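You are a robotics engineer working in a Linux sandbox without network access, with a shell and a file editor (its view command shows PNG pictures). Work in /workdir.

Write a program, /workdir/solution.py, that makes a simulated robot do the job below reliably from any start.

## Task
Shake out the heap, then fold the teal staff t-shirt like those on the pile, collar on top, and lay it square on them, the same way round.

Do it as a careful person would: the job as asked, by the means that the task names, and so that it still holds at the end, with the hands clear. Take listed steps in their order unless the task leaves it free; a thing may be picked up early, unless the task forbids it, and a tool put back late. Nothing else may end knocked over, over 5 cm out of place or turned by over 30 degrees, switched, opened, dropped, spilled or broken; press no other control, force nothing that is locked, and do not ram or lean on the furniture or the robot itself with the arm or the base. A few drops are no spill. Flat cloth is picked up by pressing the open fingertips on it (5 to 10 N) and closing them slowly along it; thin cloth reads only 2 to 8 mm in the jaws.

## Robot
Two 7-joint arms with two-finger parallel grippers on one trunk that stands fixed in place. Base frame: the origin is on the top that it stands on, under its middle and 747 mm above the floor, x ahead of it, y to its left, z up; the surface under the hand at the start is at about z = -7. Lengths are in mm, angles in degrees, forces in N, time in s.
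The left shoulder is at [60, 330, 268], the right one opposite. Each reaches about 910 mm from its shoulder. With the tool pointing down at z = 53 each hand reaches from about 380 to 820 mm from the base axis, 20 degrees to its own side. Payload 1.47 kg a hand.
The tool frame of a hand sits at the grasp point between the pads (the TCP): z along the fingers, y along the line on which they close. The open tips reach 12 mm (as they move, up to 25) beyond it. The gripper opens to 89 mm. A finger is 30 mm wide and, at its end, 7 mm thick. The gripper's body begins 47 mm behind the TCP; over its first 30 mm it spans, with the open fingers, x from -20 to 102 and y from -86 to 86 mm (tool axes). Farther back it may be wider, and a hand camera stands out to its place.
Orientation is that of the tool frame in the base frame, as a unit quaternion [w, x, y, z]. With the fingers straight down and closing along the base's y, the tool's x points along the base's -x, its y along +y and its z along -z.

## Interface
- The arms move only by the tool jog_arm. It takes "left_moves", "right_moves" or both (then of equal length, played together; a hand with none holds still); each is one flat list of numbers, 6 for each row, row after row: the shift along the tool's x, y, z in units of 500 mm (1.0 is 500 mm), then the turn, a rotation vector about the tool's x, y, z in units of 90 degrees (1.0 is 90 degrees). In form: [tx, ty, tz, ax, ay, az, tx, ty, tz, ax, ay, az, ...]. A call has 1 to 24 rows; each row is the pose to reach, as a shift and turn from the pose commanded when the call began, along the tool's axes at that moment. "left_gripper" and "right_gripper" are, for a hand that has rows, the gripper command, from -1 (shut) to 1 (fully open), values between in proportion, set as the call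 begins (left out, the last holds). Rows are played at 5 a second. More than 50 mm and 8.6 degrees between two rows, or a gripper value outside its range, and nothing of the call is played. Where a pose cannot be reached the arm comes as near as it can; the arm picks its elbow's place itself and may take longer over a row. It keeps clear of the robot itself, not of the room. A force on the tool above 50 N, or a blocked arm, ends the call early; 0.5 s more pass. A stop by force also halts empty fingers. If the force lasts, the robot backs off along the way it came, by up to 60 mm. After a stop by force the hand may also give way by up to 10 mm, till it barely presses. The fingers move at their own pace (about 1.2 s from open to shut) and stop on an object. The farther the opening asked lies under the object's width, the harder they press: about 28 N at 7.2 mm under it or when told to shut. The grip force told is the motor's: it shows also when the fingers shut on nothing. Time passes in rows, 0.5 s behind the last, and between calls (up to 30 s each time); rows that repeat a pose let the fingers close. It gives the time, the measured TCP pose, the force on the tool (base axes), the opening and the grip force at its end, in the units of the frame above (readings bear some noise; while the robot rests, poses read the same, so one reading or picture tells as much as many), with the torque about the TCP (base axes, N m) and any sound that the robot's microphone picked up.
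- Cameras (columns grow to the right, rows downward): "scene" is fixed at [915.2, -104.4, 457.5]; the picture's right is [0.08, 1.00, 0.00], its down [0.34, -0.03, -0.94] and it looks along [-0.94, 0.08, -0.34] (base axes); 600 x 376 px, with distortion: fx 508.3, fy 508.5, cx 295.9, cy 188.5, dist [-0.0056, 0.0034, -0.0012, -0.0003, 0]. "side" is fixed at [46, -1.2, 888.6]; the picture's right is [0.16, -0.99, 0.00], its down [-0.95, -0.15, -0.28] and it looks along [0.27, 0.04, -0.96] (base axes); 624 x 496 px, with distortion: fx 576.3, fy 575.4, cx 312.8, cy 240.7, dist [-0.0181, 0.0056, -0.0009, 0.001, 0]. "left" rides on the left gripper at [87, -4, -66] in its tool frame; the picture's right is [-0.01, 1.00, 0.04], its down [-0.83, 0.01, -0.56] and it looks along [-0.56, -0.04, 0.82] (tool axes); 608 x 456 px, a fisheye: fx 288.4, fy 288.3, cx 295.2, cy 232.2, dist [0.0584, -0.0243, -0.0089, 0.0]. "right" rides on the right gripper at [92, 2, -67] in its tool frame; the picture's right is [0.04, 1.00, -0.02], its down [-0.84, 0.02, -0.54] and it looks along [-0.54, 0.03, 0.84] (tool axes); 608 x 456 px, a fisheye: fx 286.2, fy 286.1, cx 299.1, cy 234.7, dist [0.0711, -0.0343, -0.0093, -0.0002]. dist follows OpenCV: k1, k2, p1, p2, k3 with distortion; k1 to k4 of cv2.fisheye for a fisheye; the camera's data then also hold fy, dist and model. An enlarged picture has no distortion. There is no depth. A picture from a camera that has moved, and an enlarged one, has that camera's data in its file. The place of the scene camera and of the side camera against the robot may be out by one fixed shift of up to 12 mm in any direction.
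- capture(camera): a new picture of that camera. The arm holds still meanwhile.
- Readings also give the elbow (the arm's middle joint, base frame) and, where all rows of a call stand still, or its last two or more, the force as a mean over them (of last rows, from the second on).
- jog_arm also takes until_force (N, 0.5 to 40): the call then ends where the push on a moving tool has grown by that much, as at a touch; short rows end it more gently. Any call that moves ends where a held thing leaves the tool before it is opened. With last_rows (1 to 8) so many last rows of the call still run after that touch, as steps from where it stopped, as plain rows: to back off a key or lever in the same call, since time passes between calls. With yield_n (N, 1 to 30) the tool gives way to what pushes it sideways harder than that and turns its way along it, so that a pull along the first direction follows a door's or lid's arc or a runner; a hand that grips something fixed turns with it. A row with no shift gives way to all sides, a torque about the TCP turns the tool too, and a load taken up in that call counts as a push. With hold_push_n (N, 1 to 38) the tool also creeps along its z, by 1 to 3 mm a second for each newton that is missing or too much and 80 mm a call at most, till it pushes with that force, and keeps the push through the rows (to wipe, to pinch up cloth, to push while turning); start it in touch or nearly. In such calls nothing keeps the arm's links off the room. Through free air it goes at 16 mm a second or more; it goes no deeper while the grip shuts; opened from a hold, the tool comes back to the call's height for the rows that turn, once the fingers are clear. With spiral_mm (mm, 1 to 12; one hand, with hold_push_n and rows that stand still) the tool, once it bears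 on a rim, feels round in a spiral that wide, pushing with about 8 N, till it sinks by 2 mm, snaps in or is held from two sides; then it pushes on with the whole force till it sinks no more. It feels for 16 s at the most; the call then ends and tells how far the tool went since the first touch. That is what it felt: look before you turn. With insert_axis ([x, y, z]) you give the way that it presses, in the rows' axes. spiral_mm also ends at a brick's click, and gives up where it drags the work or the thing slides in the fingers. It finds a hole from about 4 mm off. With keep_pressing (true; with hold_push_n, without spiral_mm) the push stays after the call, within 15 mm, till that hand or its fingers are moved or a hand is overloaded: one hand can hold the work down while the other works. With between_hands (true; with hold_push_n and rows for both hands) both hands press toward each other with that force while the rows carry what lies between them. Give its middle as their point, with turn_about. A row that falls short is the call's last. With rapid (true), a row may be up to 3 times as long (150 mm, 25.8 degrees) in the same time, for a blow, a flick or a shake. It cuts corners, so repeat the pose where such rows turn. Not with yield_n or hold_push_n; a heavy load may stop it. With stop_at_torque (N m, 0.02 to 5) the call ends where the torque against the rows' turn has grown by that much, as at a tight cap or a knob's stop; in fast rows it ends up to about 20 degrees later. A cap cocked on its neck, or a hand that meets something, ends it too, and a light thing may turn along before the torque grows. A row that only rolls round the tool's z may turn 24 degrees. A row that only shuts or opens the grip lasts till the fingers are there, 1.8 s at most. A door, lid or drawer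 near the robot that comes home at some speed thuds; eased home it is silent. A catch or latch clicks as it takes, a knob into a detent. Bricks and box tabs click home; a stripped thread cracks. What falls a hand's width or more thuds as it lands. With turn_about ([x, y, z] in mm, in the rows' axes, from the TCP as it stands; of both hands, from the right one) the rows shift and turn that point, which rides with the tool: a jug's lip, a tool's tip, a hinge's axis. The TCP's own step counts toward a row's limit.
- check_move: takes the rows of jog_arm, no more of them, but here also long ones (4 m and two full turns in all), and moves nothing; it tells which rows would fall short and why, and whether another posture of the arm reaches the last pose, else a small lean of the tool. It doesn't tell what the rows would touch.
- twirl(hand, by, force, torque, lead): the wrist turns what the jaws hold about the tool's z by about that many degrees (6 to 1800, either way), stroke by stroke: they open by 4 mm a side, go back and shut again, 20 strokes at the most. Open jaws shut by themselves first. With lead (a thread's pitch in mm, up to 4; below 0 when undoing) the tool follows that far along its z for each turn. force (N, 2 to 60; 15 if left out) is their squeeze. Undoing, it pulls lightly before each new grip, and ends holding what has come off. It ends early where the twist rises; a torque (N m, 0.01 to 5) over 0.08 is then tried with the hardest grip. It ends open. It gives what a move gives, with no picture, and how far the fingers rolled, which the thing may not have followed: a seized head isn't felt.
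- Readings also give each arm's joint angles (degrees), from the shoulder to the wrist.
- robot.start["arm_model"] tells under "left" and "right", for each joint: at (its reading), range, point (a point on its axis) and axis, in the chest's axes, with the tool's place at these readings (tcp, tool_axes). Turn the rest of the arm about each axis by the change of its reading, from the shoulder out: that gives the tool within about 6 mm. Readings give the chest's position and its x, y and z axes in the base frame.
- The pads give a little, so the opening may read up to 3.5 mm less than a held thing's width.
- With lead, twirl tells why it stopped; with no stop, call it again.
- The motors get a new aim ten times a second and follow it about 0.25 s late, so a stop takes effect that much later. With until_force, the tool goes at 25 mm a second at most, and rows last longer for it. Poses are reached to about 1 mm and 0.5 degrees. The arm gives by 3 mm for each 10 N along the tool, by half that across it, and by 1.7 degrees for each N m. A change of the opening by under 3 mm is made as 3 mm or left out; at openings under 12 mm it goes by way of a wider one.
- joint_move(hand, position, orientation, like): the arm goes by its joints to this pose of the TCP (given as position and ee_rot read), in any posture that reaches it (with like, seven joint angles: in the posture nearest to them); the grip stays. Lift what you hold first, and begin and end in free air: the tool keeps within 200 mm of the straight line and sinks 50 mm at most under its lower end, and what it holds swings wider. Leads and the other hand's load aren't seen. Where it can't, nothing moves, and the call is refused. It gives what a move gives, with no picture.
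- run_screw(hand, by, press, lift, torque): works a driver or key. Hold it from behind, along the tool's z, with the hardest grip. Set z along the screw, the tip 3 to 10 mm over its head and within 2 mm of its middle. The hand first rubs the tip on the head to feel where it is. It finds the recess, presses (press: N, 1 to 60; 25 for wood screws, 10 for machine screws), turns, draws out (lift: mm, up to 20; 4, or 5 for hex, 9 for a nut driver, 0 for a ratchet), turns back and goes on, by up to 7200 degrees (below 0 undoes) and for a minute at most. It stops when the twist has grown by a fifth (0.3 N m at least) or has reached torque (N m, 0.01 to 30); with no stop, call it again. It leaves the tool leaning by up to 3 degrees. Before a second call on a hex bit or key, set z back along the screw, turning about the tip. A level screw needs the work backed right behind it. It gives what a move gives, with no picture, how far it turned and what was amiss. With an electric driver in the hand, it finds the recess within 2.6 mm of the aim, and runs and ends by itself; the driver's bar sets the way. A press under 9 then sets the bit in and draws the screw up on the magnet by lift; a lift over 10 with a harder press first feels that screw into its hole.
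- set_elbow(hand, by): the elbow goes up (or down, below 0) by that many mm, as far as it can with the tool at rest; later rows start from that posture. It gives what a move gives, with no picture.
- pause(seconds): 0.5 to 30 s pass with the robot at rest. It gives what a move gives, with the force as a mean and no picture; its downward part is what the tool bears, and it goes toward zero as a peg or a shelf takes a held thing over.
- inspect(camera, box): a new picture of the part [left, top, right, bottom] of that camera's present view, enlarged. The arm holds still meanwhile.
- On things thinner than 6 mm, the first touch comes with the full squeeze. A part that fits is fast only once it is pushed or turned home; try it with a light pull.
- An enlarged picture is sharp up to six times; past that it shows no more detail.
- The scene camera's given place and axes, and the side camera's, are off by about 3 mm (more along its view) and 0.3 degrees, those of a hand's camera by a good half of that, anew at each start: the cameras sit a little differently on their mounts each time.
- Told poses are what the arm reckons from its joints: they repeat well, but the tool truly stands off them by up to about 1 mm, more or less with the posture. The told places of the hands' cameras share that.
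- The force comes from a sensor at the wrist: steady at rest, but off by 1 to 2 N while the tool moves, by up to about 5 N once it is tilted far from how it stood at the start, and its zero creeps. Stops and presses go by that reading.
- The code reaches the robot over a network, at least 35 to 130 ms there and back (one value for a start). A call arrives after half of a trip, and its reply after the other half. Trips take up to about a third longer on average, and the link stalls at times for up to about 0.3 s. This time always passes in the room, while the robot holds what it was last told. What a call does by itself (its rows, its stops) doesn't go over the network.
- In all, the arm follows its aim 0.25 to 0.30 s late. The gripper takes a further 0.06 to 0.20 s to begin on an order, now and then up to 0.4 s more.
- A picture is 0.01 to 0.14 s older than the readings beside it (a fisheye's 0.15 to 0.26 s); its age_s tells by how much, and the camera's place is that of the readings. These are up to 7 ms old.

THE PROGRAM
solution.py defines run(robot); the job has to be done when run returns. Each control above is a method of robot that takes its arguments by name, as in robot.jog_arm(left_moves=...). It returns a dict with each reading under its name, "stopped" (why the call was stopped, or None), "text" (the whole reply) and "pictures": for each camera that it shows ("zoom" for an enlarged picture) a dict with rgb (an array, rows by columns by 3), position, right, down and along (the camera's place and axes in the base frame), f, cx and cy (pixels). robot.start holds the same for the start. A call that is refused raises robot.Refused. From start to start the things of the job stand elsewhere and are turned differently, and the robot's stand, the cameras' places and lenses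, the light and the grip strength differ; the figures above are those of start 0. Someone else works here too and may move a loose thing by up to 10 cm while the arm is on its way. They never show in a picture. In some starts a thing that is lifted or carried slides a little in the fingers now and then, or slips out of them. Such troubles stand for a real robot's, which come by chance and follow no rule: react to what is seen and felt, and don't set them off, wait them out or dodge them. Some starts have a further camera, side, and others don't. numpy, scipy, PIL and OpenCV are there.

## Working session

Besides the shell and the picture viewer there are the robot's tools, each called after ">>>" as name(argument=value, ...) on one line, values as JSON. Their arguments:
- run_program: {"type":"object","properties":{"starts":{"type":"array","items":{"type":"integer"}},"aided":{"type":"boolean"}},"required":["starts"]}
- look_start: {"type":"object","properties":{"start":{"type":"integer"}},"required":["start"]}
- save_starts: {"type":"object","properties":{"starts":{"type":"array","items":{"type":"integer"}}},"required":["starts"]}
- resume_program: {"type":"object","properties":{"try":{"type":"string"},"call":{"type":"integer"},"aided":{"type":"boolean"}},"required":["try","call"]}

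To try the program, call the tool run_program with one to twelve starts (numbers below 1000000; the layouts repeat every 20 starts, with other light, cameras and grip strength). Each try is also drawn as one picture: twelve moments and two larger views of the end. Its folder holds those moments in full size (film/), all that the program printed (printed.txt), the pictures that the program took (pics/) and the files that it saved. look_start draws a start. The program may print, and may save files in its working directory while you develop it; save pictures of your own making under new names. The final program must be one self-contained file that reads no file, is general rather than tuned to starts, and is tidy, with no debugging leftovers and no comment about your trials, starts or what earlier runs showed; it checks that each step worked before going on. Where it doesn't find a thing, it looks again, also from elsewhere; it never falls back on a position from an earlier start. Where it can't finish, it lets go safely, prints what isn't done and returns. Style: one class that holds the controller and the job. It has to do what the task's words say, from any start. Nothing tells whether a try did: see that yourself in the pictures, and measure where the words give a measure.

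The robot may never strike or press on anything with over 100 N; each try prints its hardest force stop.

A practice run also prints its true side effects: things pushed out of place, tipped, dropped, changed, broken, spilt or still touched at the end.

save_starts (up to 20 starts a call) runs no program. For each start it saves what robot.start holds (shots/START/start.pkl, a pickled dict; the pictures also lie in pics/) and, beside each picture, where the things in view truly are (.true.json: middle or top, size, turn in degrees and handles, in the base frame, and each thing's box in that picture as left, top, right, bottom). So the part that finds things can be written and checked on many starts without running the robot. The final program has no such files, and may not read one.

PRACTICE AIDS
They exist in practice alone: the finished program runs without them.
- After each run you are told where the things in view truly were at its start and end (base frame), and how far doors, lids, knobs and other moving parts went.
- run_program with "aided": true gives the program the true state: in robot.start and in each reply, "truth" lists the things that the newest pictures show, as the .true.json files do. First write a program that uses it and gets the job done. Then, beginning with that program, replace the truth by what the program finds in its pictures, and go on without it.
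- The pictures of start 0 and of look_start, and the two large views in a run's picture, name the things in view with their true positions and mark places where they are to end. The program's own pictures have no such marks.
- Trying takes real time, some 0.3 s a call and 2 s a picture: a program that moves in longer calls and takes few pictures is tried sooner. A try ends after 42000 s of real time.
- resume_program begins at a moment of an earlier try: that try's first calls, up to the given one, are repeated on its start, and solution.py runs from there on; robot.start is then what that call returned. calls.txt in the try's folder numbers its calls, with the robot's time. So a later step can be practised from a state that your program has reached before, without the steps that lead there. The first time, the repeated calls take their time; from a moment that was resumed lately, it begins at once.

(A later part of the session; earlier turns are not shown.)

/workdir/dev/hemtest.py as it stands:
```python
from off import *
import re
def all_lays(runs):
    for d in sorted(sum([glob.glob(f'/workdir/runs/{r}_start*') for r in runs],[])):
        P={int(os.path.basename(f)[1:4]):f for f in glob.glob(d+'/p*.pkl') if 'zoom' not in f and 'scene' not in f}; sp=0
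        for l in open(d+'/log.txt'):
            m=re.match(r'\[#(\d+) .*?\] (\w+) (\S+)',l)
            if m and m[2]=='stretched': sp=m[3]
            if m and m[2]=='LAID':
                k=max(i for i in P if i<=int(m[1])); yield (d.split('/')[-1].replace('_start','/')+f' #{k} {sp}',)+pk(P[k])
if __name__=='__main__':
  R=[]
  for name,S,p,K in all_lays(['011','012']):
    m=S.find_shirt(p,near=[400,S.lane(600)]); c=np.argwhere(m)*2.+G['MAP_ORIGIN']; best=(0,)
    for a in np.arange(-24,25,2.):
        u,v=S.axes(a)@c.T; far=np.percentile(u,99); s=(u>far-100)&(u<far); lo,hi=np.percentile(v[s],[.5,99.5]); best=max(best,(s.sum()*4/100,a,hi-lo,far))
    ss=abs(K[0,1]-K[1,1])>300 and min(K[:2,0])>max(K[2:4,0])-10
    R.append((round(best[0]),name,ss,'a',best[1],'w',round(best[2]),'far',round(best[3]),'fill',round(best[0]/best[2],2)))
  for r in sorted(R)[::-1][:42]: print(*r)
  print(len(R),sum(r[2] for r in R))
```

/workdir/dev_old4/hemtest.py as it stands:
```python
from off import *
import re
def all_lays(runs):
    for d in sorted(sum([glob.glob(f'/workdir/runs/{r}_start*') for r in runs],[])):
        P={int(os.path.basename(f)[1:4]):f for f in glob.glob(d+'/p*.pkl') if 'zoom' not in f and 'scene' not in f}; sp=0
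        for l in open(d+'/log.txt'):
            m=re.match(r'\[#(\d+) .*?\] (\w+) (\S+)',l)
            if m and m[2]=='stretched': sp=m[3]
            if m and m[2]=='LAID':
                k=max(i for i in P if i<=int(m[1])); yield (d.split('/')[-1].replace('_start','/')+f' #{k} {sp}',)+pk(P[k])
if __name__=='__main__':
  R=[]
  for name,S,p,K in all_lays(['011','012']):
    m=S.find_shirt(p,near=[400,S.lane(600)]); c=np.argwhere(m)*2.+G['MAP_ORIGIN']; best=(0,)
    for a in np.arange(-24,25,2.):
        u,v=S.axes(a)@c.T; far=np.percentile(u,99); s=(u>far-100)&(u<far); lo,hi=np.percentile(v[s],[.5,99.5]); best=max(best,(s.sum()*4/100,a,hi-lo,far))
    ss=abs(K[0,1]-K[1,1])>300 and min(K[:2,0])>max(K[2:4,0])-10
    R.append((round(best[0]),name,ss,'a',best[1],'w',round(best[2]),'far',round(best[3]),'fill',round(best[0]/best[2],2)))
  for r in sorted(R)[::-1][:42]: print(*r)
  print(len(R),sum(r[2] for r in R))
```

```bash
cd /workdir && cat dev/sm.py dev/lays.py dev/off.py dev/mock.py dev/laydata.py; ls runs | tail -15; python dev/sm.py 015 64 71 69 | cut -c1-200
```

```text
"""short logs: python dev/sm.py run [starts]"""
import sys,glob,re
for f in sorted(glob.glob(f'/workdir/runs/{sys.argv[1]}_start*/log.txt'),key=lambda f:int(f.split('start')[1].split('/')[0])):
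    n=f.split('start')[1].split('/')[0]
    if sys.argv[2:] and n not in sys.argv[2:]: continue
    L=open(f).read().strip().split('\n'); o=[]
    for l in L[:-1]:
        m=re.match(r'\[#(\d+) \d+s t=(\d+)\] (.*?) L\[.*?o([\d.]+) R.*o([\d.]+)$',l)
        if m and not m[3].startswith(('over','high','shaken','trailed','pressed')):
            w=re.sub(r'array|\s+(?=[-\d])(?<=[\[,] )','',m[3])[:60]; o.append(f'p({m[4]},{m[5]})'.replace('88.8','-') if w=='pinched' else f'#{m[1]} {w}')
    print(n,'|',' '.join(o),'|',L[-1][:190])
"""plan views of all lays/collar views: python dev/lays.py run scale starts"""
from off import *
import re
rows=[]
for n in sys.argv[3:]:
    d=f'/workdir/runs/{sys.argv[1]}_start{n}'; ims=[]; sp=0
    P={int(os.path.basename(f)[1:4]):f for f in glob.glob(d+'/p*.pkl') if 'zoom' not in f and 'scene' not in f}
    for l in open(d+'/log.txt'):
        m=re.match(r'\[#(\d+) .*?\] (\w+) (\S+)',l)
        if not m: continue
        if m[2]=='stretched': sp=m[3]
        if m[2] in os.environ.get('W','LAID').split(','):
            k=max(i for i in P if i<=int(m[1])) if m[2]!='SWAP' else min(i for i in P if i>int(m[1])); S,p,K=pk(P[k])
            ims.append(crop(S,bright(S.plan_view(p,5)),K,f'{n} #{k} {m[2]} {sp}'))
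    rows.append(ims)
c=int(os.environ.get('C',0))
if c: sheet(sum(rows,[]),c,float(sys.argv[2]))
else:
    c=max(map(len,rows)); z=sum(rows,[])[0]*0; sheet(sum([r+[z]*(c-len(r)) for r in rows],[]),c,float(sys.argv[2]))
"""offline use of the class: S=get(); S,p,K=pk(path)"""
import sys,os,pickle,runpy,glob,numpy as np,cv2,json
sys.path.insert(0,'/workdir/dev')
os.makedirs('/tmp/mock',exist_ok=True); _d=os.getcwd(); os.chdir('/tmp/mock'); G={}; exec(compile(open('/workdir/solution.py').read(),'/workdir/solution.py','exec'),G); os.chdir(_d)
np.set_printoptions(precision=1,suppress=True,linewidth=200)
class R: 
    Refused=Exception
    start=pickle.load(open('/workdir/shots/0/start.pkl','rb'))
def get(): return G['ShirtFolder'](R)
def load(path):
    p={k:np.array(v) if isinstance(v,list) else v for k,v in json.load(open(path[:-4]+'.json')).items()}; p['rgb']=cv2.imread(path)[...,::-1].copy(); return p
def pk(path):
    d=pickle.load(open(path,'rb')); S=get(); S.__dict__.update(d['state']); p=d['pic']; p['rgb']=cv2.imdecode(p['rgb'],1); return S,p,d['K']
def cell(P): return tuple(int(round(v)) for v in ((np.array(P)[:2]-G['MAP_ORIGIN'])/G['CELL'])[::-1])
def bright(im,g=.7): return (255*(im/255.)**g).astype(np.uint8)
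def crop(S,im,K=None,title='',y0=None,w=880):
    y1=S.side+40 if y0 is None else y0+w; c1=min(800,cell([0,y1])[0]); o=im[50:345,c1-w//2:c1][::-1,::-1].copy()
    if K is not None:
        for k,n in zip(K,'HhSsN'):
            c=cell(k); cv2.circle(o,(c1-1-c[0],344-c[1]),1,(255,0,0),-1); cv2.putText(o,n,(c1-c[0]+2,344-c[1]),0,.35,(255,255,0))
    cv2.putText(o,title,(2,11),0,.4,(255,255,255)); return o
def sheet(ims,cols,k=1):
    ims=list(ims)
    while len(ims)%cols: ims.append(ims[0]*0)
    o=np.vstack([np.hstack(ims[i:i+cols]) for i in range(0,len(ims),cols)])[...,::-1]
    cv2.imwrite('/workdir/v/a.jpg',cv2.resize(o,None,fx=k,fy=k,interpolation=cv2.INTER_AREA if k<1 else cv2.INTER_CUBIC))
"""kinematic dry run with a flat synthetic picture: python dev/mock.py [starts]"""
import sys,os,pickle,json,glob,runpy,numpy as np,cv2
sys.path.insert(0,'/workdir/dev')
import kin
from scipy.spatial.transform import Rotation as Rot
TAB={0:(2.4,610,384),1:(-4,612,560),2:(3,600,600),3:(-5,608,465),4:(-2,602,570),5:(0,600,595),6:(-3,590,565),7:(-2.4,606,586),8:(4,562,605),9:(1.6,602,392),10:(-3,600,535),11:(-2,600,600),12:(3,595,590),13:(-2,580,625),14:(-4,615,560),15:(2,595,595),16:(0,595,590),17:(-3,595,585),18:(0,590,575),19:(0,610,455)}
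class Refused(Exception): pass
class Mock:
    Refused=Refused; mock=True
    def __init__(s,n):
        s.n=n; s.start=pickle.load(open(f'/workdir/shots/{n}/start.pkl','rb')); s.t=0
        s.q={h:np.array(s.start[h+'_joint angles']) for h in('left','right')}; s.o={'left':89,'right':89}
        s.c={h:kin.fk(h,s.q[h])[:2] for h in s.q}; s.c={h:(p,Rot.from_matrix(R).as_matrix()) for h,(p,R) in s.c.items()}
        th=[t for f in glob.glob(f'/workdir/shots/{n}/pics/*.true.json') for t in json.load(open(f))['things']]
        s.sh=[t for t in th if 'staff' in t['name']][0]; s.pile=max([t for t in th if 'folded' in t['name']],key=lambda t:t['top_z']); s.z=s.pile['top_z']-47
        s.start['truth']=[s.sh]; s.gap=(999,0); s.j3=0; s.k=0
    def rep(s,st=None):
        r=dict(time=s.t,stopped=st,text='',truth=[s.sh])
        for h in s.q:
            p,R=s.c[h]; x,y,z,w=Rot.from_matrix(R).as_quat()
            r.update({h+'_position':list(p),h+'_ee_rot':[w,x,y,z],h+'_joint angles':list(s.q[h]),h+'_wrist_force':[0,0,0],h+'_opening':s.o[h],h+'_finger_force':28*(s.o[h]<4)})
        return r
    def balls(s,h):
        p,R,P,_=kin.fk(h,s.q[h])
        c=np.vstack([np.linspace(P[0]-[0,0,230],P[0],4),np.linspace(P[0],P[2],4),np.linspace(P[3],P[4],5),p+np.array([[0,0,-247],[0,0,-180],[0,0,-110],[95,0,-80],[0,55,-65],[0,-55,-65],[0,0,0]])@R.T])
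        return c,np.array([60]*4+[75]*4+[65]*5+[50,45,60,35,30,30,20])
    def check(s):
        (a,ra),(b,rb)=s.balls('left'),s.balls('right')
        D=np.linalg.norm(a[:,None]-b,axis=2)-ra[:,None]-rb; g=D.min(); ij=tuple(map(int,np.unravel_index(D.argmin(),D.shape)))
        for c,r in((a,ra),(b,rb)):
            g=min(g,(np.linalg.norm(c[-8:,None]-c[:6],axis=2)-r[-8:,None]-r[:6]).min(),(np.hypot(c[:,0],c[:,1])-r-20).min())
        s.gap=min(s.gap,(round(g),s.k,ij if g==D.min() else ())); s.j3=max(s.j3,*[abs(q[2]) for q in s.q.values()])
    def jog_arm(s,**k):
        s.k+=1; st=None; rows={h:np.reshape(k[h+'_moves'],(-1,6)) for h in s.q if h+'_moves' in k}; c0=dict(s.c); m=3 if k.get('rapid') else 1
        n={len(v) for v in rows.values()}; assert len(n)==1 and max(n)<=24
        for h in rows:
            if h+'_gripper' in k: assert abs(k[h+'_gripper'])<=1; s.o[h]=max(3,round((k[h+'_gripper']+1)*44.5))
        for i in range(max(n)):
            for h,v in rows.items():
                p=c0[h][0]+c0[h][1]@v[i,:3]*500; R=c0[h][1]@Rot.from_rotvec(v[i,3:]*np.pi/2).as_matrix()
                assert np.linalg.norm(p-s.c[h][0])<=50*m and Rot.from_matrix(R@s.c[h][1].T).magnitude()<=np.radians(8.6*m),'row too long'
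                if 'until_force' in k and p[2]<s.z+24: p[2]=s.z+24; st='asked'
                s.c[h]=(p,R); s.q[h],e=kin.ik(h,p,R,s.q[h],30)
            s.check(); s.t+=.2
            if st: break
        s.t+=.6
        if os.environ.get('Q'): print(s.k,s.gap,*[(s.c[h][0].round().astype(int).tolist(),s.q[h].round().astype(int).tolist()) for h in s.q])
        return s.rep(st)
    def joint_move(s,hand,position,orientation,like):
        s.k+=1; w,x,y,z=orientation; s.c[hand]=(np.array(position),Rot.from_quat([x,y,z,w]).as_matrix()); s.q[hand],e=kin.ik(hand,*s.c[hand],like); assert e<2,('joint_move',position); s.t+=2.5; return s.rep()
    def pause(s,seconds): s.k+=1; s.t+=seconds+.5; return s.rep()
    def inspect(s,camera,box): r=s.capture(camera); r['pictures']['zoom']=r['pictures'][camera]; return r
    def capture(s,camera):
        s.k+=1; p=dict(s.start['pictures'][camera])
        if camera in s.c:
            t,R=s.c[camera]; p.update(position=t+R@[88,0,-66],right=R@[0,1,0],down=R@[-.83,0,-.558],along=R@[-.558,0,.83],dist=np.zeros(4))
            v,u=np.indices((456,608)); u=(u-p['cx'])/p['f']; v=(v-p['cy'])/p['fy']; a=np.hypot(u,v)+1e-9
            d=(u*np.sin(a)/a)[...,None]*p['right']+(v*np.sin(a)/a)[...,None]*p['down']+np.cos(a)[...,None]*p['along']
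            def hit(z): return (p['position']+d*((z-p['position'][2])/np.minimum(d[...,2:],-1e-3)))[...,:2]
            im=np.zeros((456,608,3),np.uint8)+np.uint8([90,80,70]); P=hit(s.z); an,f,l=TAB[s.n]; c,si=np.cos(np.radians(an)),np.sin(np.radians(an))
            im[(P@[c,si]<f)&(P@[-si,c]<l)]=170; im[np.linalg.norm(P-s.sh['centre'][:2],axis=2)<110]=(10,100,90)
            cs=cv2.minAreaRect(np.float32(s.pile['corners'])[:,:2].copy()); an=np.radians((cs[2]+45)%90-45); P=hit(s.z+45)-s.pile['centre'][:2]
            im[(abs(P@[np.cos(an),np.sin(an)])<175)&(abs(P@[-np.sin(an),np.cos(an)])<140)]=(10,100,90); p['rgb']=im
        r=s.rep(); r['pictures']={camera:p}; return r
if __name__=='__main__':
    os.makedirs('/tmp/mock',exist_ok=True); os.chdir('/tmp/mock')
    for n in map(int,sys.argv[1:] or range(20)):
        m=Mock(n); runpy.run_path('/workdir/solution.py')['run'](m); print(n,'t',round(m.t),'gap',m.gap,'j3',round(m.j3),open('log.txt').read().count('infeasible'),'|',open('log.txt').read().strip().split('\n')[-1].split(' L[')[0][:130])
from hemtest import *
def label(K,P):
    d=np.linalg.norm(K[:,:2]-P[:2],axis=1)-[0,0,15,15,45]; i=d.argmin()
    return ('HhSsN'[i] if d[i]<65 else '?'),round(d[i])
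def data():
    for name,S,p,K in all_lays(['011','012','015']):
        sp=float(name.split()[-1]); y=S.lane(sp); m=S.find_shirt(p,near=[400,y]); yield name,S,p,K,sp,y,m
if __name__=='__main__':
  last=None
  for name,S,p,K,sp,y,m in data():
    o=S.outline(m); tip=o[np.argmax(o[:,0]+200*S.sharpness(m,o))]
    L,Rr=[label(K,np.array([250,y+q*(sp-40)/2]))[0] for q in(1,-1)]; rel='L' if S.pose['left'][0][2]>300 else 'R'
    if name.split()[0]!=last: last=name.split()[0]; print('\n'+last,end=': ')
    print(f"{L}{Rr}{sp:.0f} {'HEM' if S.find_hem(m) is not None else label(K,tip)[0]+f'{tip[1]-y:+.0f}'} {rel}",end=' | ')
014_start3
014_start6
014_start9
015_start60
015_start63
015_start64
015_start65
015_start67
015_start68
015_start69
015_start70
015_start71
015_start73
015_start75
015_start76
64 | #8 PILEMOVED [-2.  1.] 0.1 p(9.6,-) #14 hang 510 p(7.9,3.6) #23 hang 700 p(5.0,3.6) #30 stretched 675 #36 LAID True p(3.6,6.9) #43 stretched 429 #50 COLLAR ([600.0,266.0], True) true [599. 257.] 
69 | #8 PILEMOVED [-2. -4.] -0.8 p(5.9,88.9) #14 hang 729 p(5.5,6.2) #22 hang 694 p(4.3,5.5) #29 stretched 649 #36 LAID False p(4.3,3.1) #42 stretched 390 #45 TROUBLE stopped in row 17 (right hand): t
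71 | #8 PILEMOVED [-1.  1.] -0.0 p(8.1,-) #14 hang 512 p(7.3,7.6) #23 hang 715 p(5.9,6.7) #31 stretched 682 #37 LAID False p(5.6,3.6) #43 stretched 436 #45 COLLAR None true [353. 432.] True #50 LAID F
```

```bash
cd /workdir && python dev/sm.py 015 | sed 's/PILEMOVED[^p]*//; s/#[0-9]* //g; s/stretched/S/g; s/LAID False/L-/g; s/LAID True/L+/g'; cat runs/015_start64/log.txt | cut -c1-150
```

```text
60 | p(7.3,88.9) hang 538 p(4.5,4.5) hang 751 p(5.2,3.8) S 682 L- p(4.9,3.8) S 645 L- p(3.8,2.8) S 493 L- p(3.5,4.9) S 682 L- p(4.5,4.5) S 633 L- p(3.5,3.8) TROUBLE stopped in row 9 (right hand): the held thing left t hang 762 p(3.1,11.5) hang 731 p(4.9,10.5) S 682 L- p(4.5,4.5) | [7873s t=296] TimeoutError() L[251,274,111] F[0.7,0.5,-1.3] o4.5 R[334,-140,26] F[-0.2,0.3,5.5] o4.5
63 | p(12.0,-) hang 449 p(9.6,4.8) hang 713 p(5.6,4.0) S 682 L- p(5.2,3.2) S 419 COLLAR ([606.0,163.0], False) true [580. 231.] True p(3.2,4.4) HALVED [344. 438.] TURNED None TROUBLE the front of the collar doesn't show p(9.2,88.4) hang 520 p(8.4,4.4) hang 794 p(4.4,4.0) S 682 L- p(4.0,4.0) S 521 L- p(5.6,3.6) S 667 L- p(5.2,4.4) | [8291s t=281] TimeoutError() L[250,361,111] F[-0.2,-0.8,-0.2] o5.2 R[367,-88,28] F[-0.3,1.0,5.8] o4.4
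64 | p(9.6,-) hang 510 p(7.9,3.6) hang 700 p(5.0,3.6) S 675 L+ p(3.6,6.9) S 429 COLLAR ([600.0,266.0], True) true [599. 257.] True SWAP x p(6.9,4.3) S 427 COLLAR ([584.0,292.0], False) true [590. 295.] False p(5.9,4.0) HALVED [315. 455.] p(6.9,6.3) TURNED (128,360) DRAPED x | [6573s t=235] DONE L[450,269,490] F[0.2,0.4,-0.2] o88.8 R[450,-199,490] F[-0.4,0.4,0.1] o88.8
65 | p(1.9,-) hang 652 p(1.9,3.6) hang 662 p(6.8,3.1) S 631 L- p(4.3,4.8) S 417 COLLAR None true [394. 467.] False L- p(7.2,2.4) TROUBLE stopped in row 10 (left hand): the held thing left t hang 630 p(6.8,2.4) hang 728 p(6.0,2.9) S 682 L- p(5.2,4.3) S 592 L- p(4.8,4.0) S 607 L- p(4.0,7.2) TROUBLE stopped in row 9 (right hand): the held thing left t hang 614 p(4.0,3.6) hang 712 p(4.8,3.6) | [8639s t=317] TimeoutError() L[504,202,26] F[0.8,-0.9,6.1] o4.8 R[416,-132,489] F[-0.3,0.2,-0.7] o3.6
67 | p(6.9,-) hang 731 p(6.9,6.0) hang None hang 695 p(3.6,4.8) S 622 L- p(3.6,2.4) S 328 L- p(3.6,2.4) S 593 L- p(1.5,4.5) S 470 COLLAR None true [508.  79.] True L- p(7.2,1.5) S 477 COLLAR None true [342. 378.] False L- p(4.8,3.6) S 525 L- p(4.5,3.3) S 672 L- p(4.5,3.9) | [7967s t=286] TimeoutError() L[252,474,112] F[-0.1,0.7,-0.1] o4.5 R[328,27,29] F[-0.1,-1.3,6.1] o3.9
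68 | p(7.2,-) hang 758 p(6.7,8.0) hang 776 p(3.5,6.7) S 683 L- p(3.5,4.0) S 682 L+ p(4.5,7.7) S 435 COLLAR ([552.0,266.0], True) true [550. 263.] False SWAP x p(6.7,5.6) S 427 COLLAR ([564.0,281.0], True) true [554. 320.] True SWAP x p(7.2,6.1) S 411 COLLAR ([546.0,287.0], True) true [547. 252.] False SWAP x p(6.4,5.1) S 413 COLLAR None true [530. 285.] True L- p(5.1,4.5) | [7348s t=288] TimeoutError() L[531,219,26] F[-1.0,0.9,7.3] o5.1 R[251,101,110] F[0.1,-0.0,-0.1] o4.5
69 | p(5.9,88.9) hang 729 p(5.5,6.2) hang 694 p(4.3,5.5) S 649 L- p(4.3,3.1) S 390 TROUBLE stopped in row 17 (right hand): the held thing left  hang 744 p(3.5,3.9) hang 768 p(6.6,3.9) S 682 L- p(6.2,3.9) S 522 L+ p(3.1,3.9) S 449 COLLAR None true [610.  50.] False L- p(3.9,3.5) S 609 L- p(3.5,4.7) | [7732s t=299] TimeoutError() L[251,292,110] F[0.1,-0.6,0.1] o3.5 R[289,-285,28] F[0.4,0.4,5.3] o4.7
70 | p(8.4,-) hang 495 p(6.5,4.3) hang 722 p(4.1,4.3) S 668 L- p(3.5,3.5) S 682 L- p(6.8,3.2) S 500 L- p(6.5,4.1) S 615 L- p(3.5,4.1) S 505 L- p(3.5,6.5) S 682 L- p(4.1,5.9) S 611 L+ p(2.7,3.2) S 442 COLLAR None true [618. 247.] True L- p(2.7,4.3) | [8481s t=303] TimeoutError() L[249,456,111] F[-0.1,-0.4,-0.4] o2.7 R[587,104,27] F[-0.5,-0.2,5.9] o4.3
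71 | p(8.1,-) hang 512 p(7.3,7.6) hang 715 p(5.9,6.7) S 682 L- p(5.6,3.6) S 436 COLLAR None true [353. 432.] True L- p(3.9,3.1) S 564 L- p(3.9,4.5) S 682 L+ p(4.8,6.7) S 424 COLLAR ([571.0,234.0], False) true [564. 199.] False p(7.3,5.9) HALVED [320. 458.] p(7.3,5.3) TURNED (128,351) DRAPED x | [7397s t=270] DONE L[450,251,490] F[0.3,0.2,0.0] o88.8 R[451,-231,490] F[0.0,-0.8,0.1] o88.8
73 | p(2.3,-) hang 746 p(2.1,4.8) hang 642 p(6.4,4.8) S 618 L- p(5.3,2.3) S 456 COLLAR None true [419. 485.] True L- p(4.4,2.1) S 440 COLLAR ([564.0,226.0], False) true [508. 160.] True HALVED None TROUBLE the shirt didn't halve to the pile's length p(4.4,-) hang 729 p(4.4,5.5) hang 684 p(4.8,5.5) S 682 L- p(4.8,5.3) S 546 L- p(7.1,4.8) S 650 L- p(6.9,4.4) | [7626s t=289] TimeoutError() L[254,523,111] F[-0.6,0.5,0.4] o6.9 R[338,49,26] F[-1.3,0.9,7.0] o4.4
75 | p(7.6,88.7) hang 756 p(7.2,7.2) hang 710 p(5.1,6.8) S 682 L- p(5.1,4.0) S 644 L+ p(3.2,3.6) S 461 COLLAR ([572.0,286.0], False) true [565. 274.] False HALVED None TROUBLE the shirt didn't halve to the pile's length p(6.5,88.7) hang 580 p(5.1,4.8) hang 706 p(6.1,4.4) S 682 L- p(5.5,4.0) S 541 L- p(4.0,3.6) | [7273s t=275] TimeoutError() L[499,97,26] F[0.3,0.6,6.0] o4.0 R[251,-6,111] F[-0.0,-0.3,-0.4] o3.6
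76 | p(6.5,88.7) hang 700 p(4.7,4.0) hang 755 p(7.1,4.0) S 682 L- p(6.8,4.0) S 608 L- p(6.5,3.1) S 495 L- p(4.7,4.0) S 585 L- p(3.7,4.0) TROUBLE stopped in row 8 (left hand): the held thing left th hang 613 p(3.7,4.0) hang 760 p(3.1,4.3) S 682 L- p(2.8,4.0) S 450 COLLAR ([570.0,246.0], False) true [573. 224.] False p(6.8,4.7) HALVED [330. 437.] TURNED None TROUBLE the halved shirt didn't stay square | [8576s t=309] TimeoutError() L[430,171,490] F[0.4,0.1,0.2] o88.7 R[449,-214,489] F[0.1,0.3,0.1] o88.7
[#8 19s t=17] PILEMOVED [-2.  1.] 0.1 L[449,269,490] F[-0.2,0.6,-0.1] o88.8 R[450,-200,490] F[0.2,-0.3,0.1] o88.8
612.0 578.0 -39 [ 0.  0. -7.] {'middle': [359.0, -199.2], 'angle': 2.6, 'length': 334.4, 'width': 263.7, 'fill': 0.9, 'height': 45.0}
[#11 164s t=22] pinched L[355,207,34] F[1.3,0.6,5.7] o9.6 R[450,-200,490] F[-0.4,-0.1,0.1] o88.8
   ff 27.0 0.1
[#14 461s t=30] hang 510 L[422,131,916] F[0.3,2.3,-1.1] o7.9 R[469,-200,259] F[-0.4,2.5,0.1] o88.8
[#19 856s t=44] pinched L[438,391,282] F[0.2,0.4,-0.8] o7.9 R[366,182,26] F[-0.7,1.2,5.4] o3.6
   ff 22.0 27.9
[#23 1060s t=53] hang 700 L[561,427,200] F[0.1,0.6,0.4] o88.8 R[406,195,848] F[0.1,4.9,-2.2] o3.6
[#27 1388s t=63] pinched L[471,208,25] F[-0.8,0.5,7.8] o5.0 R[416,-133,479] F[-0.0,0.1,-0.9] o3.6
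   ff 28.2 27.5
[#30 1730s t=74] stretched 675 L[511,484,620] F[0.2,-0.6,-1.0] o5.0 R[511,-190,621] F[-0.6,2.1,-0.2] o3.6
   HHSSN [[405,381,0],[419,-16,14],[224,-180,70],[246,482,86],[176,152,18]] 0.38 108
[#36 2206s t=88] LAID True L[251,471,110] F[-0.0,0.2,-0.2] o4.3 R[440,50,450] F[-0.4,0.1,0.0] o88.4
[#40 2546s t=100] pinched L[382,354,26] F[-1.2,1.2,6.9] o3.6 R[396,-24,28] F[-2.1,0.1,5.8] o6.9
   ff 28.0 14.8
[#43 2760s t=108] stretched 429 L[510,457,709] F[-0.5,-0.9,-1.4] o3.6 R[510,27,709] F[-1.3,2.6,-0.2] o5.9
   seam 4.95 [600. 266.   4.]
   HHSSN [[409,507,448],[388,65,469],[463,-12,2],[517,525,18],[599,257,0]] 0.31 478
[#50 3009s t=121] COLLAR ([600.0, 266.0], True) true [599. 257.] True L[393,485,480] F[-0.3,-2.1,-0.5] o3.3 R[393,53,481] F[-0.1,2.4,-0.2] o4.3
[#50 3009s t=121] SWAP x L[393,485,480] F[-0.3,-2.1,-0.5] o3.3 R[393,53,481] F[-0.1,2.4,-0.2] o4.3
[#57 3543s t=143] pinched L[200,19,26] F[-0.9,1.0,6.1] o6.9 R[559,79,26] F[-0.8,0.8,6.9] o4.3
   ff 11.2 27.9
   HHSSN [[580,71,0],[211,24,32],[348,193,-1],[473,574,5],[443,321,4]] 0.34 57
[#60 3834s t=154] stretched 427 L[511,454,709] F[0.0,-0.5,-1.3] o5.0 R[512,26,709] F[-0.9,2.9,-0.3] o4.3
   seam 1.58 [584. 292.   4.]
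   HHSSN [[410,39,454],[408,474,484],[437,489,-1],[452,40,-1],[590,295,1]] 0.28 490
[#67 4304s t=168] COLLAR ([584.0, 292.0], False) true [590. 295.] False L[401,484,479] F[-0.4,-2.2,-0.7] o5.0 R[401,56,479] F[-0.5,2.8,-0.2] o3.6
[#73 4653s t=184] pinched L[299,496,28] F[1.3,0.2,6.0] o5.9 R[287,100,29] F[1.3,0.5,6.3] o4.0
   ff 11.1 17.3
   HHSSN [[506,59,16],[495,481,51],[433,489,-1],[450,38,-1],[583,294,0]] 0.44 55
[#73 4653s t=184] HALVED [315. 455.] L[299,496,28] F[1.3,0.2,6.0] o5.9 R[287,100,29] F[1.3,0.5,6.3] o4.0
   seam 4.85 [235. 154.   6.]
   seam 4.86 [234. 153.   6.]
   seam 4.85 [234. 152.   6.]
[#84 5685s t=211] pinched L[348,248,29] F[1.4,0.9,5.9] o6.9 R[554,174,29] F[-0.1,1.2,5.9] o6.3
   ff 20.3 13.3
   HHSSN [[168,-43,0],[363,298,0],[393,285,29],[251,-103,64],[246,173,5]] 0.41 80
[#84 5685s t=211] TURNED (128, 360) L[348,248,29] F[1.4,0.9,5.9] o6.9 R[554,174,29] F[-0.1,1.2,5.9] o6.3
[#93 6569s t=235] DRAPED x L[450,269,490] F[0.2,0.4,-0.2] o88.8 R[450,-199,490] F[-0.4,0.4,0.1] o88.8
   HHSSN [[203,-258,45],[226,-178,45],[340,-243,66],[319,-169,45],[199,-200,53]] 0.26 86
   seam 4.82 [ 201. -206.   57.]
   seam 4.9 [ 200. -200.   57.]
   seam 4.91 [ 200. -198.   57.]
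[#97 6573s t=235] DONE L[450,269,490] F[0.2,0.4,-0.2] o88.8 R[450,-199,490] F[-0.4,0.4,0.1] o88.8
```

```bash
cd /workdir/dev && python laydata.py
```

```text
011/12: SH682 s-116 R | S?659 HEM L | 
011/14: ?S682 ?-393 R | ??682 h-216 L | 
011/19: SH682 s+46 R | Ss472 HEM L | 
011/3: HS682 s+28 R | hN465 S-24 L | Ss607 HEM R | 
011/4: sS682 HEM R | sh450 S-262 L | 
011/5: N?682 ?-63 R | NH528 ?-185 L | h?428 N+91 R | ??682 S+57 L | 
011/8: SH623 h-44 R | Sh474 s+67 L | sh682 N+196 R | sS467 h-296 L | 
012/20: s?682 S-176 R | sS585 HEM L | hH344 N+4 L | NH610 h-262 R | NS443 HEM L | 
012/21: NH682 s+32 R | Ss575 HEM L | 
012/22: HS682 h+40 R | Hs540 S-144 L | Ss631 HEM R | 
012/23: HS670 s-48 R | Hs554 ?-143 L | Ss623 HEM R | Sh539 s+38 L | s?602 S-160 R | sS682 HEM L | 
012/24: sS682 H-76 R | sH532 S+102 L | SH682 s-149 R | Ss610 HEM L | hs572 S-41 R | ?S616 s+105 L | 
012/25: s?682 S-81 R | sS589 HEM L | HS626 s+186 R | HN524 S+56 L | S?576 HEM R | SH588 s-126 L | 
012/27: Ss667 ?-195 R | Sh397 s-150 L | sh471 ?+6 R | sH576 ?-8 L | SH618 s-38 R | Ss588 HEM L | 
012/28: SH682 h-82 R | Sh543 H-232 L | hN331 s-130 R | hs682 S+172 L | Ss571 HEM R | 
012/32: SH682 s-224 R | Ss670 HEM L | 
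012/35: S?682 h-53 R | Sh545 ?+18 L | s?682 S-118 R | sS604 HEM L | hH377 N+38 L | 
012/36: NH682 s+9 R | Ss517 ?-0 L | hs617 S+51 R | HS614 s+61 L | sS682 HEM R | s?603 S-130 L | 
012/39: SH682 s-123 R | Ss591 HEM L | 
015/60: Nh682 H-149 R | NH645 h-137 L | hH493 N-54 R | hN682 ?-216 L | HN633 h+177 R | HN682 s-95 R | 
015/63: HN682 h+168 R | HS682 s+148 R | Hs521 S-61 L | Ss667 H-175 R | 
015/64: sS675 HEM R | 
015/65: Nh631 S+134 R | NH417 ?-231 L | Nh682 H-105 R | NH592 ?+113 L | NH607 S+69 R | 
015/67: SH622 ?-214 R | S?328 ?-122 L | HN593 s-154 R | Hs470 S-174 L | SH477 ?+88 R | Nh525 s+198 L | sh672 S-159 R | 
015/68: SH683 s-224 R | Ss682 HEM L | Hh413 N-70 L | 
015/69: SH649 ?+15 R | NH682 s+24 R | Ss522 HEM L | hH449 N-65 L | NH609 H-313 R | 
015/70: sS668 h-194 R | sh682 S-155 L | Sh500 s+38 R | Ss615 H-194 L | Hs505 S-166 R | HS682 s+122 L | sS611 HEM R | H?442 N+55 R | 
015/71: sS682 h+44 R | Nh436 S-135 L | NH564 s+62 R | Ss682 HEM L | 
015/73: SH618 H-268 R | Nh456 H-166 L | HS682 s+67 R | hs546 ?+0 L | Ss650 H-200 R | 
015/75: SH682 s-229 R | Ss644 HEM L | HS682 s+142 R | HN541 S-149 L | 
015/76: NH682 h-131 R | Nh608 S+157 L | Sh495 s+117 R | Ss585 s-276 L | hN682 H+137 R | 
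```

```bash
cd /workdir/dev && C=7 python lays.py 015 0.62 60 63 64 68 69 70 71 75 76
```

```text
(no output)
```

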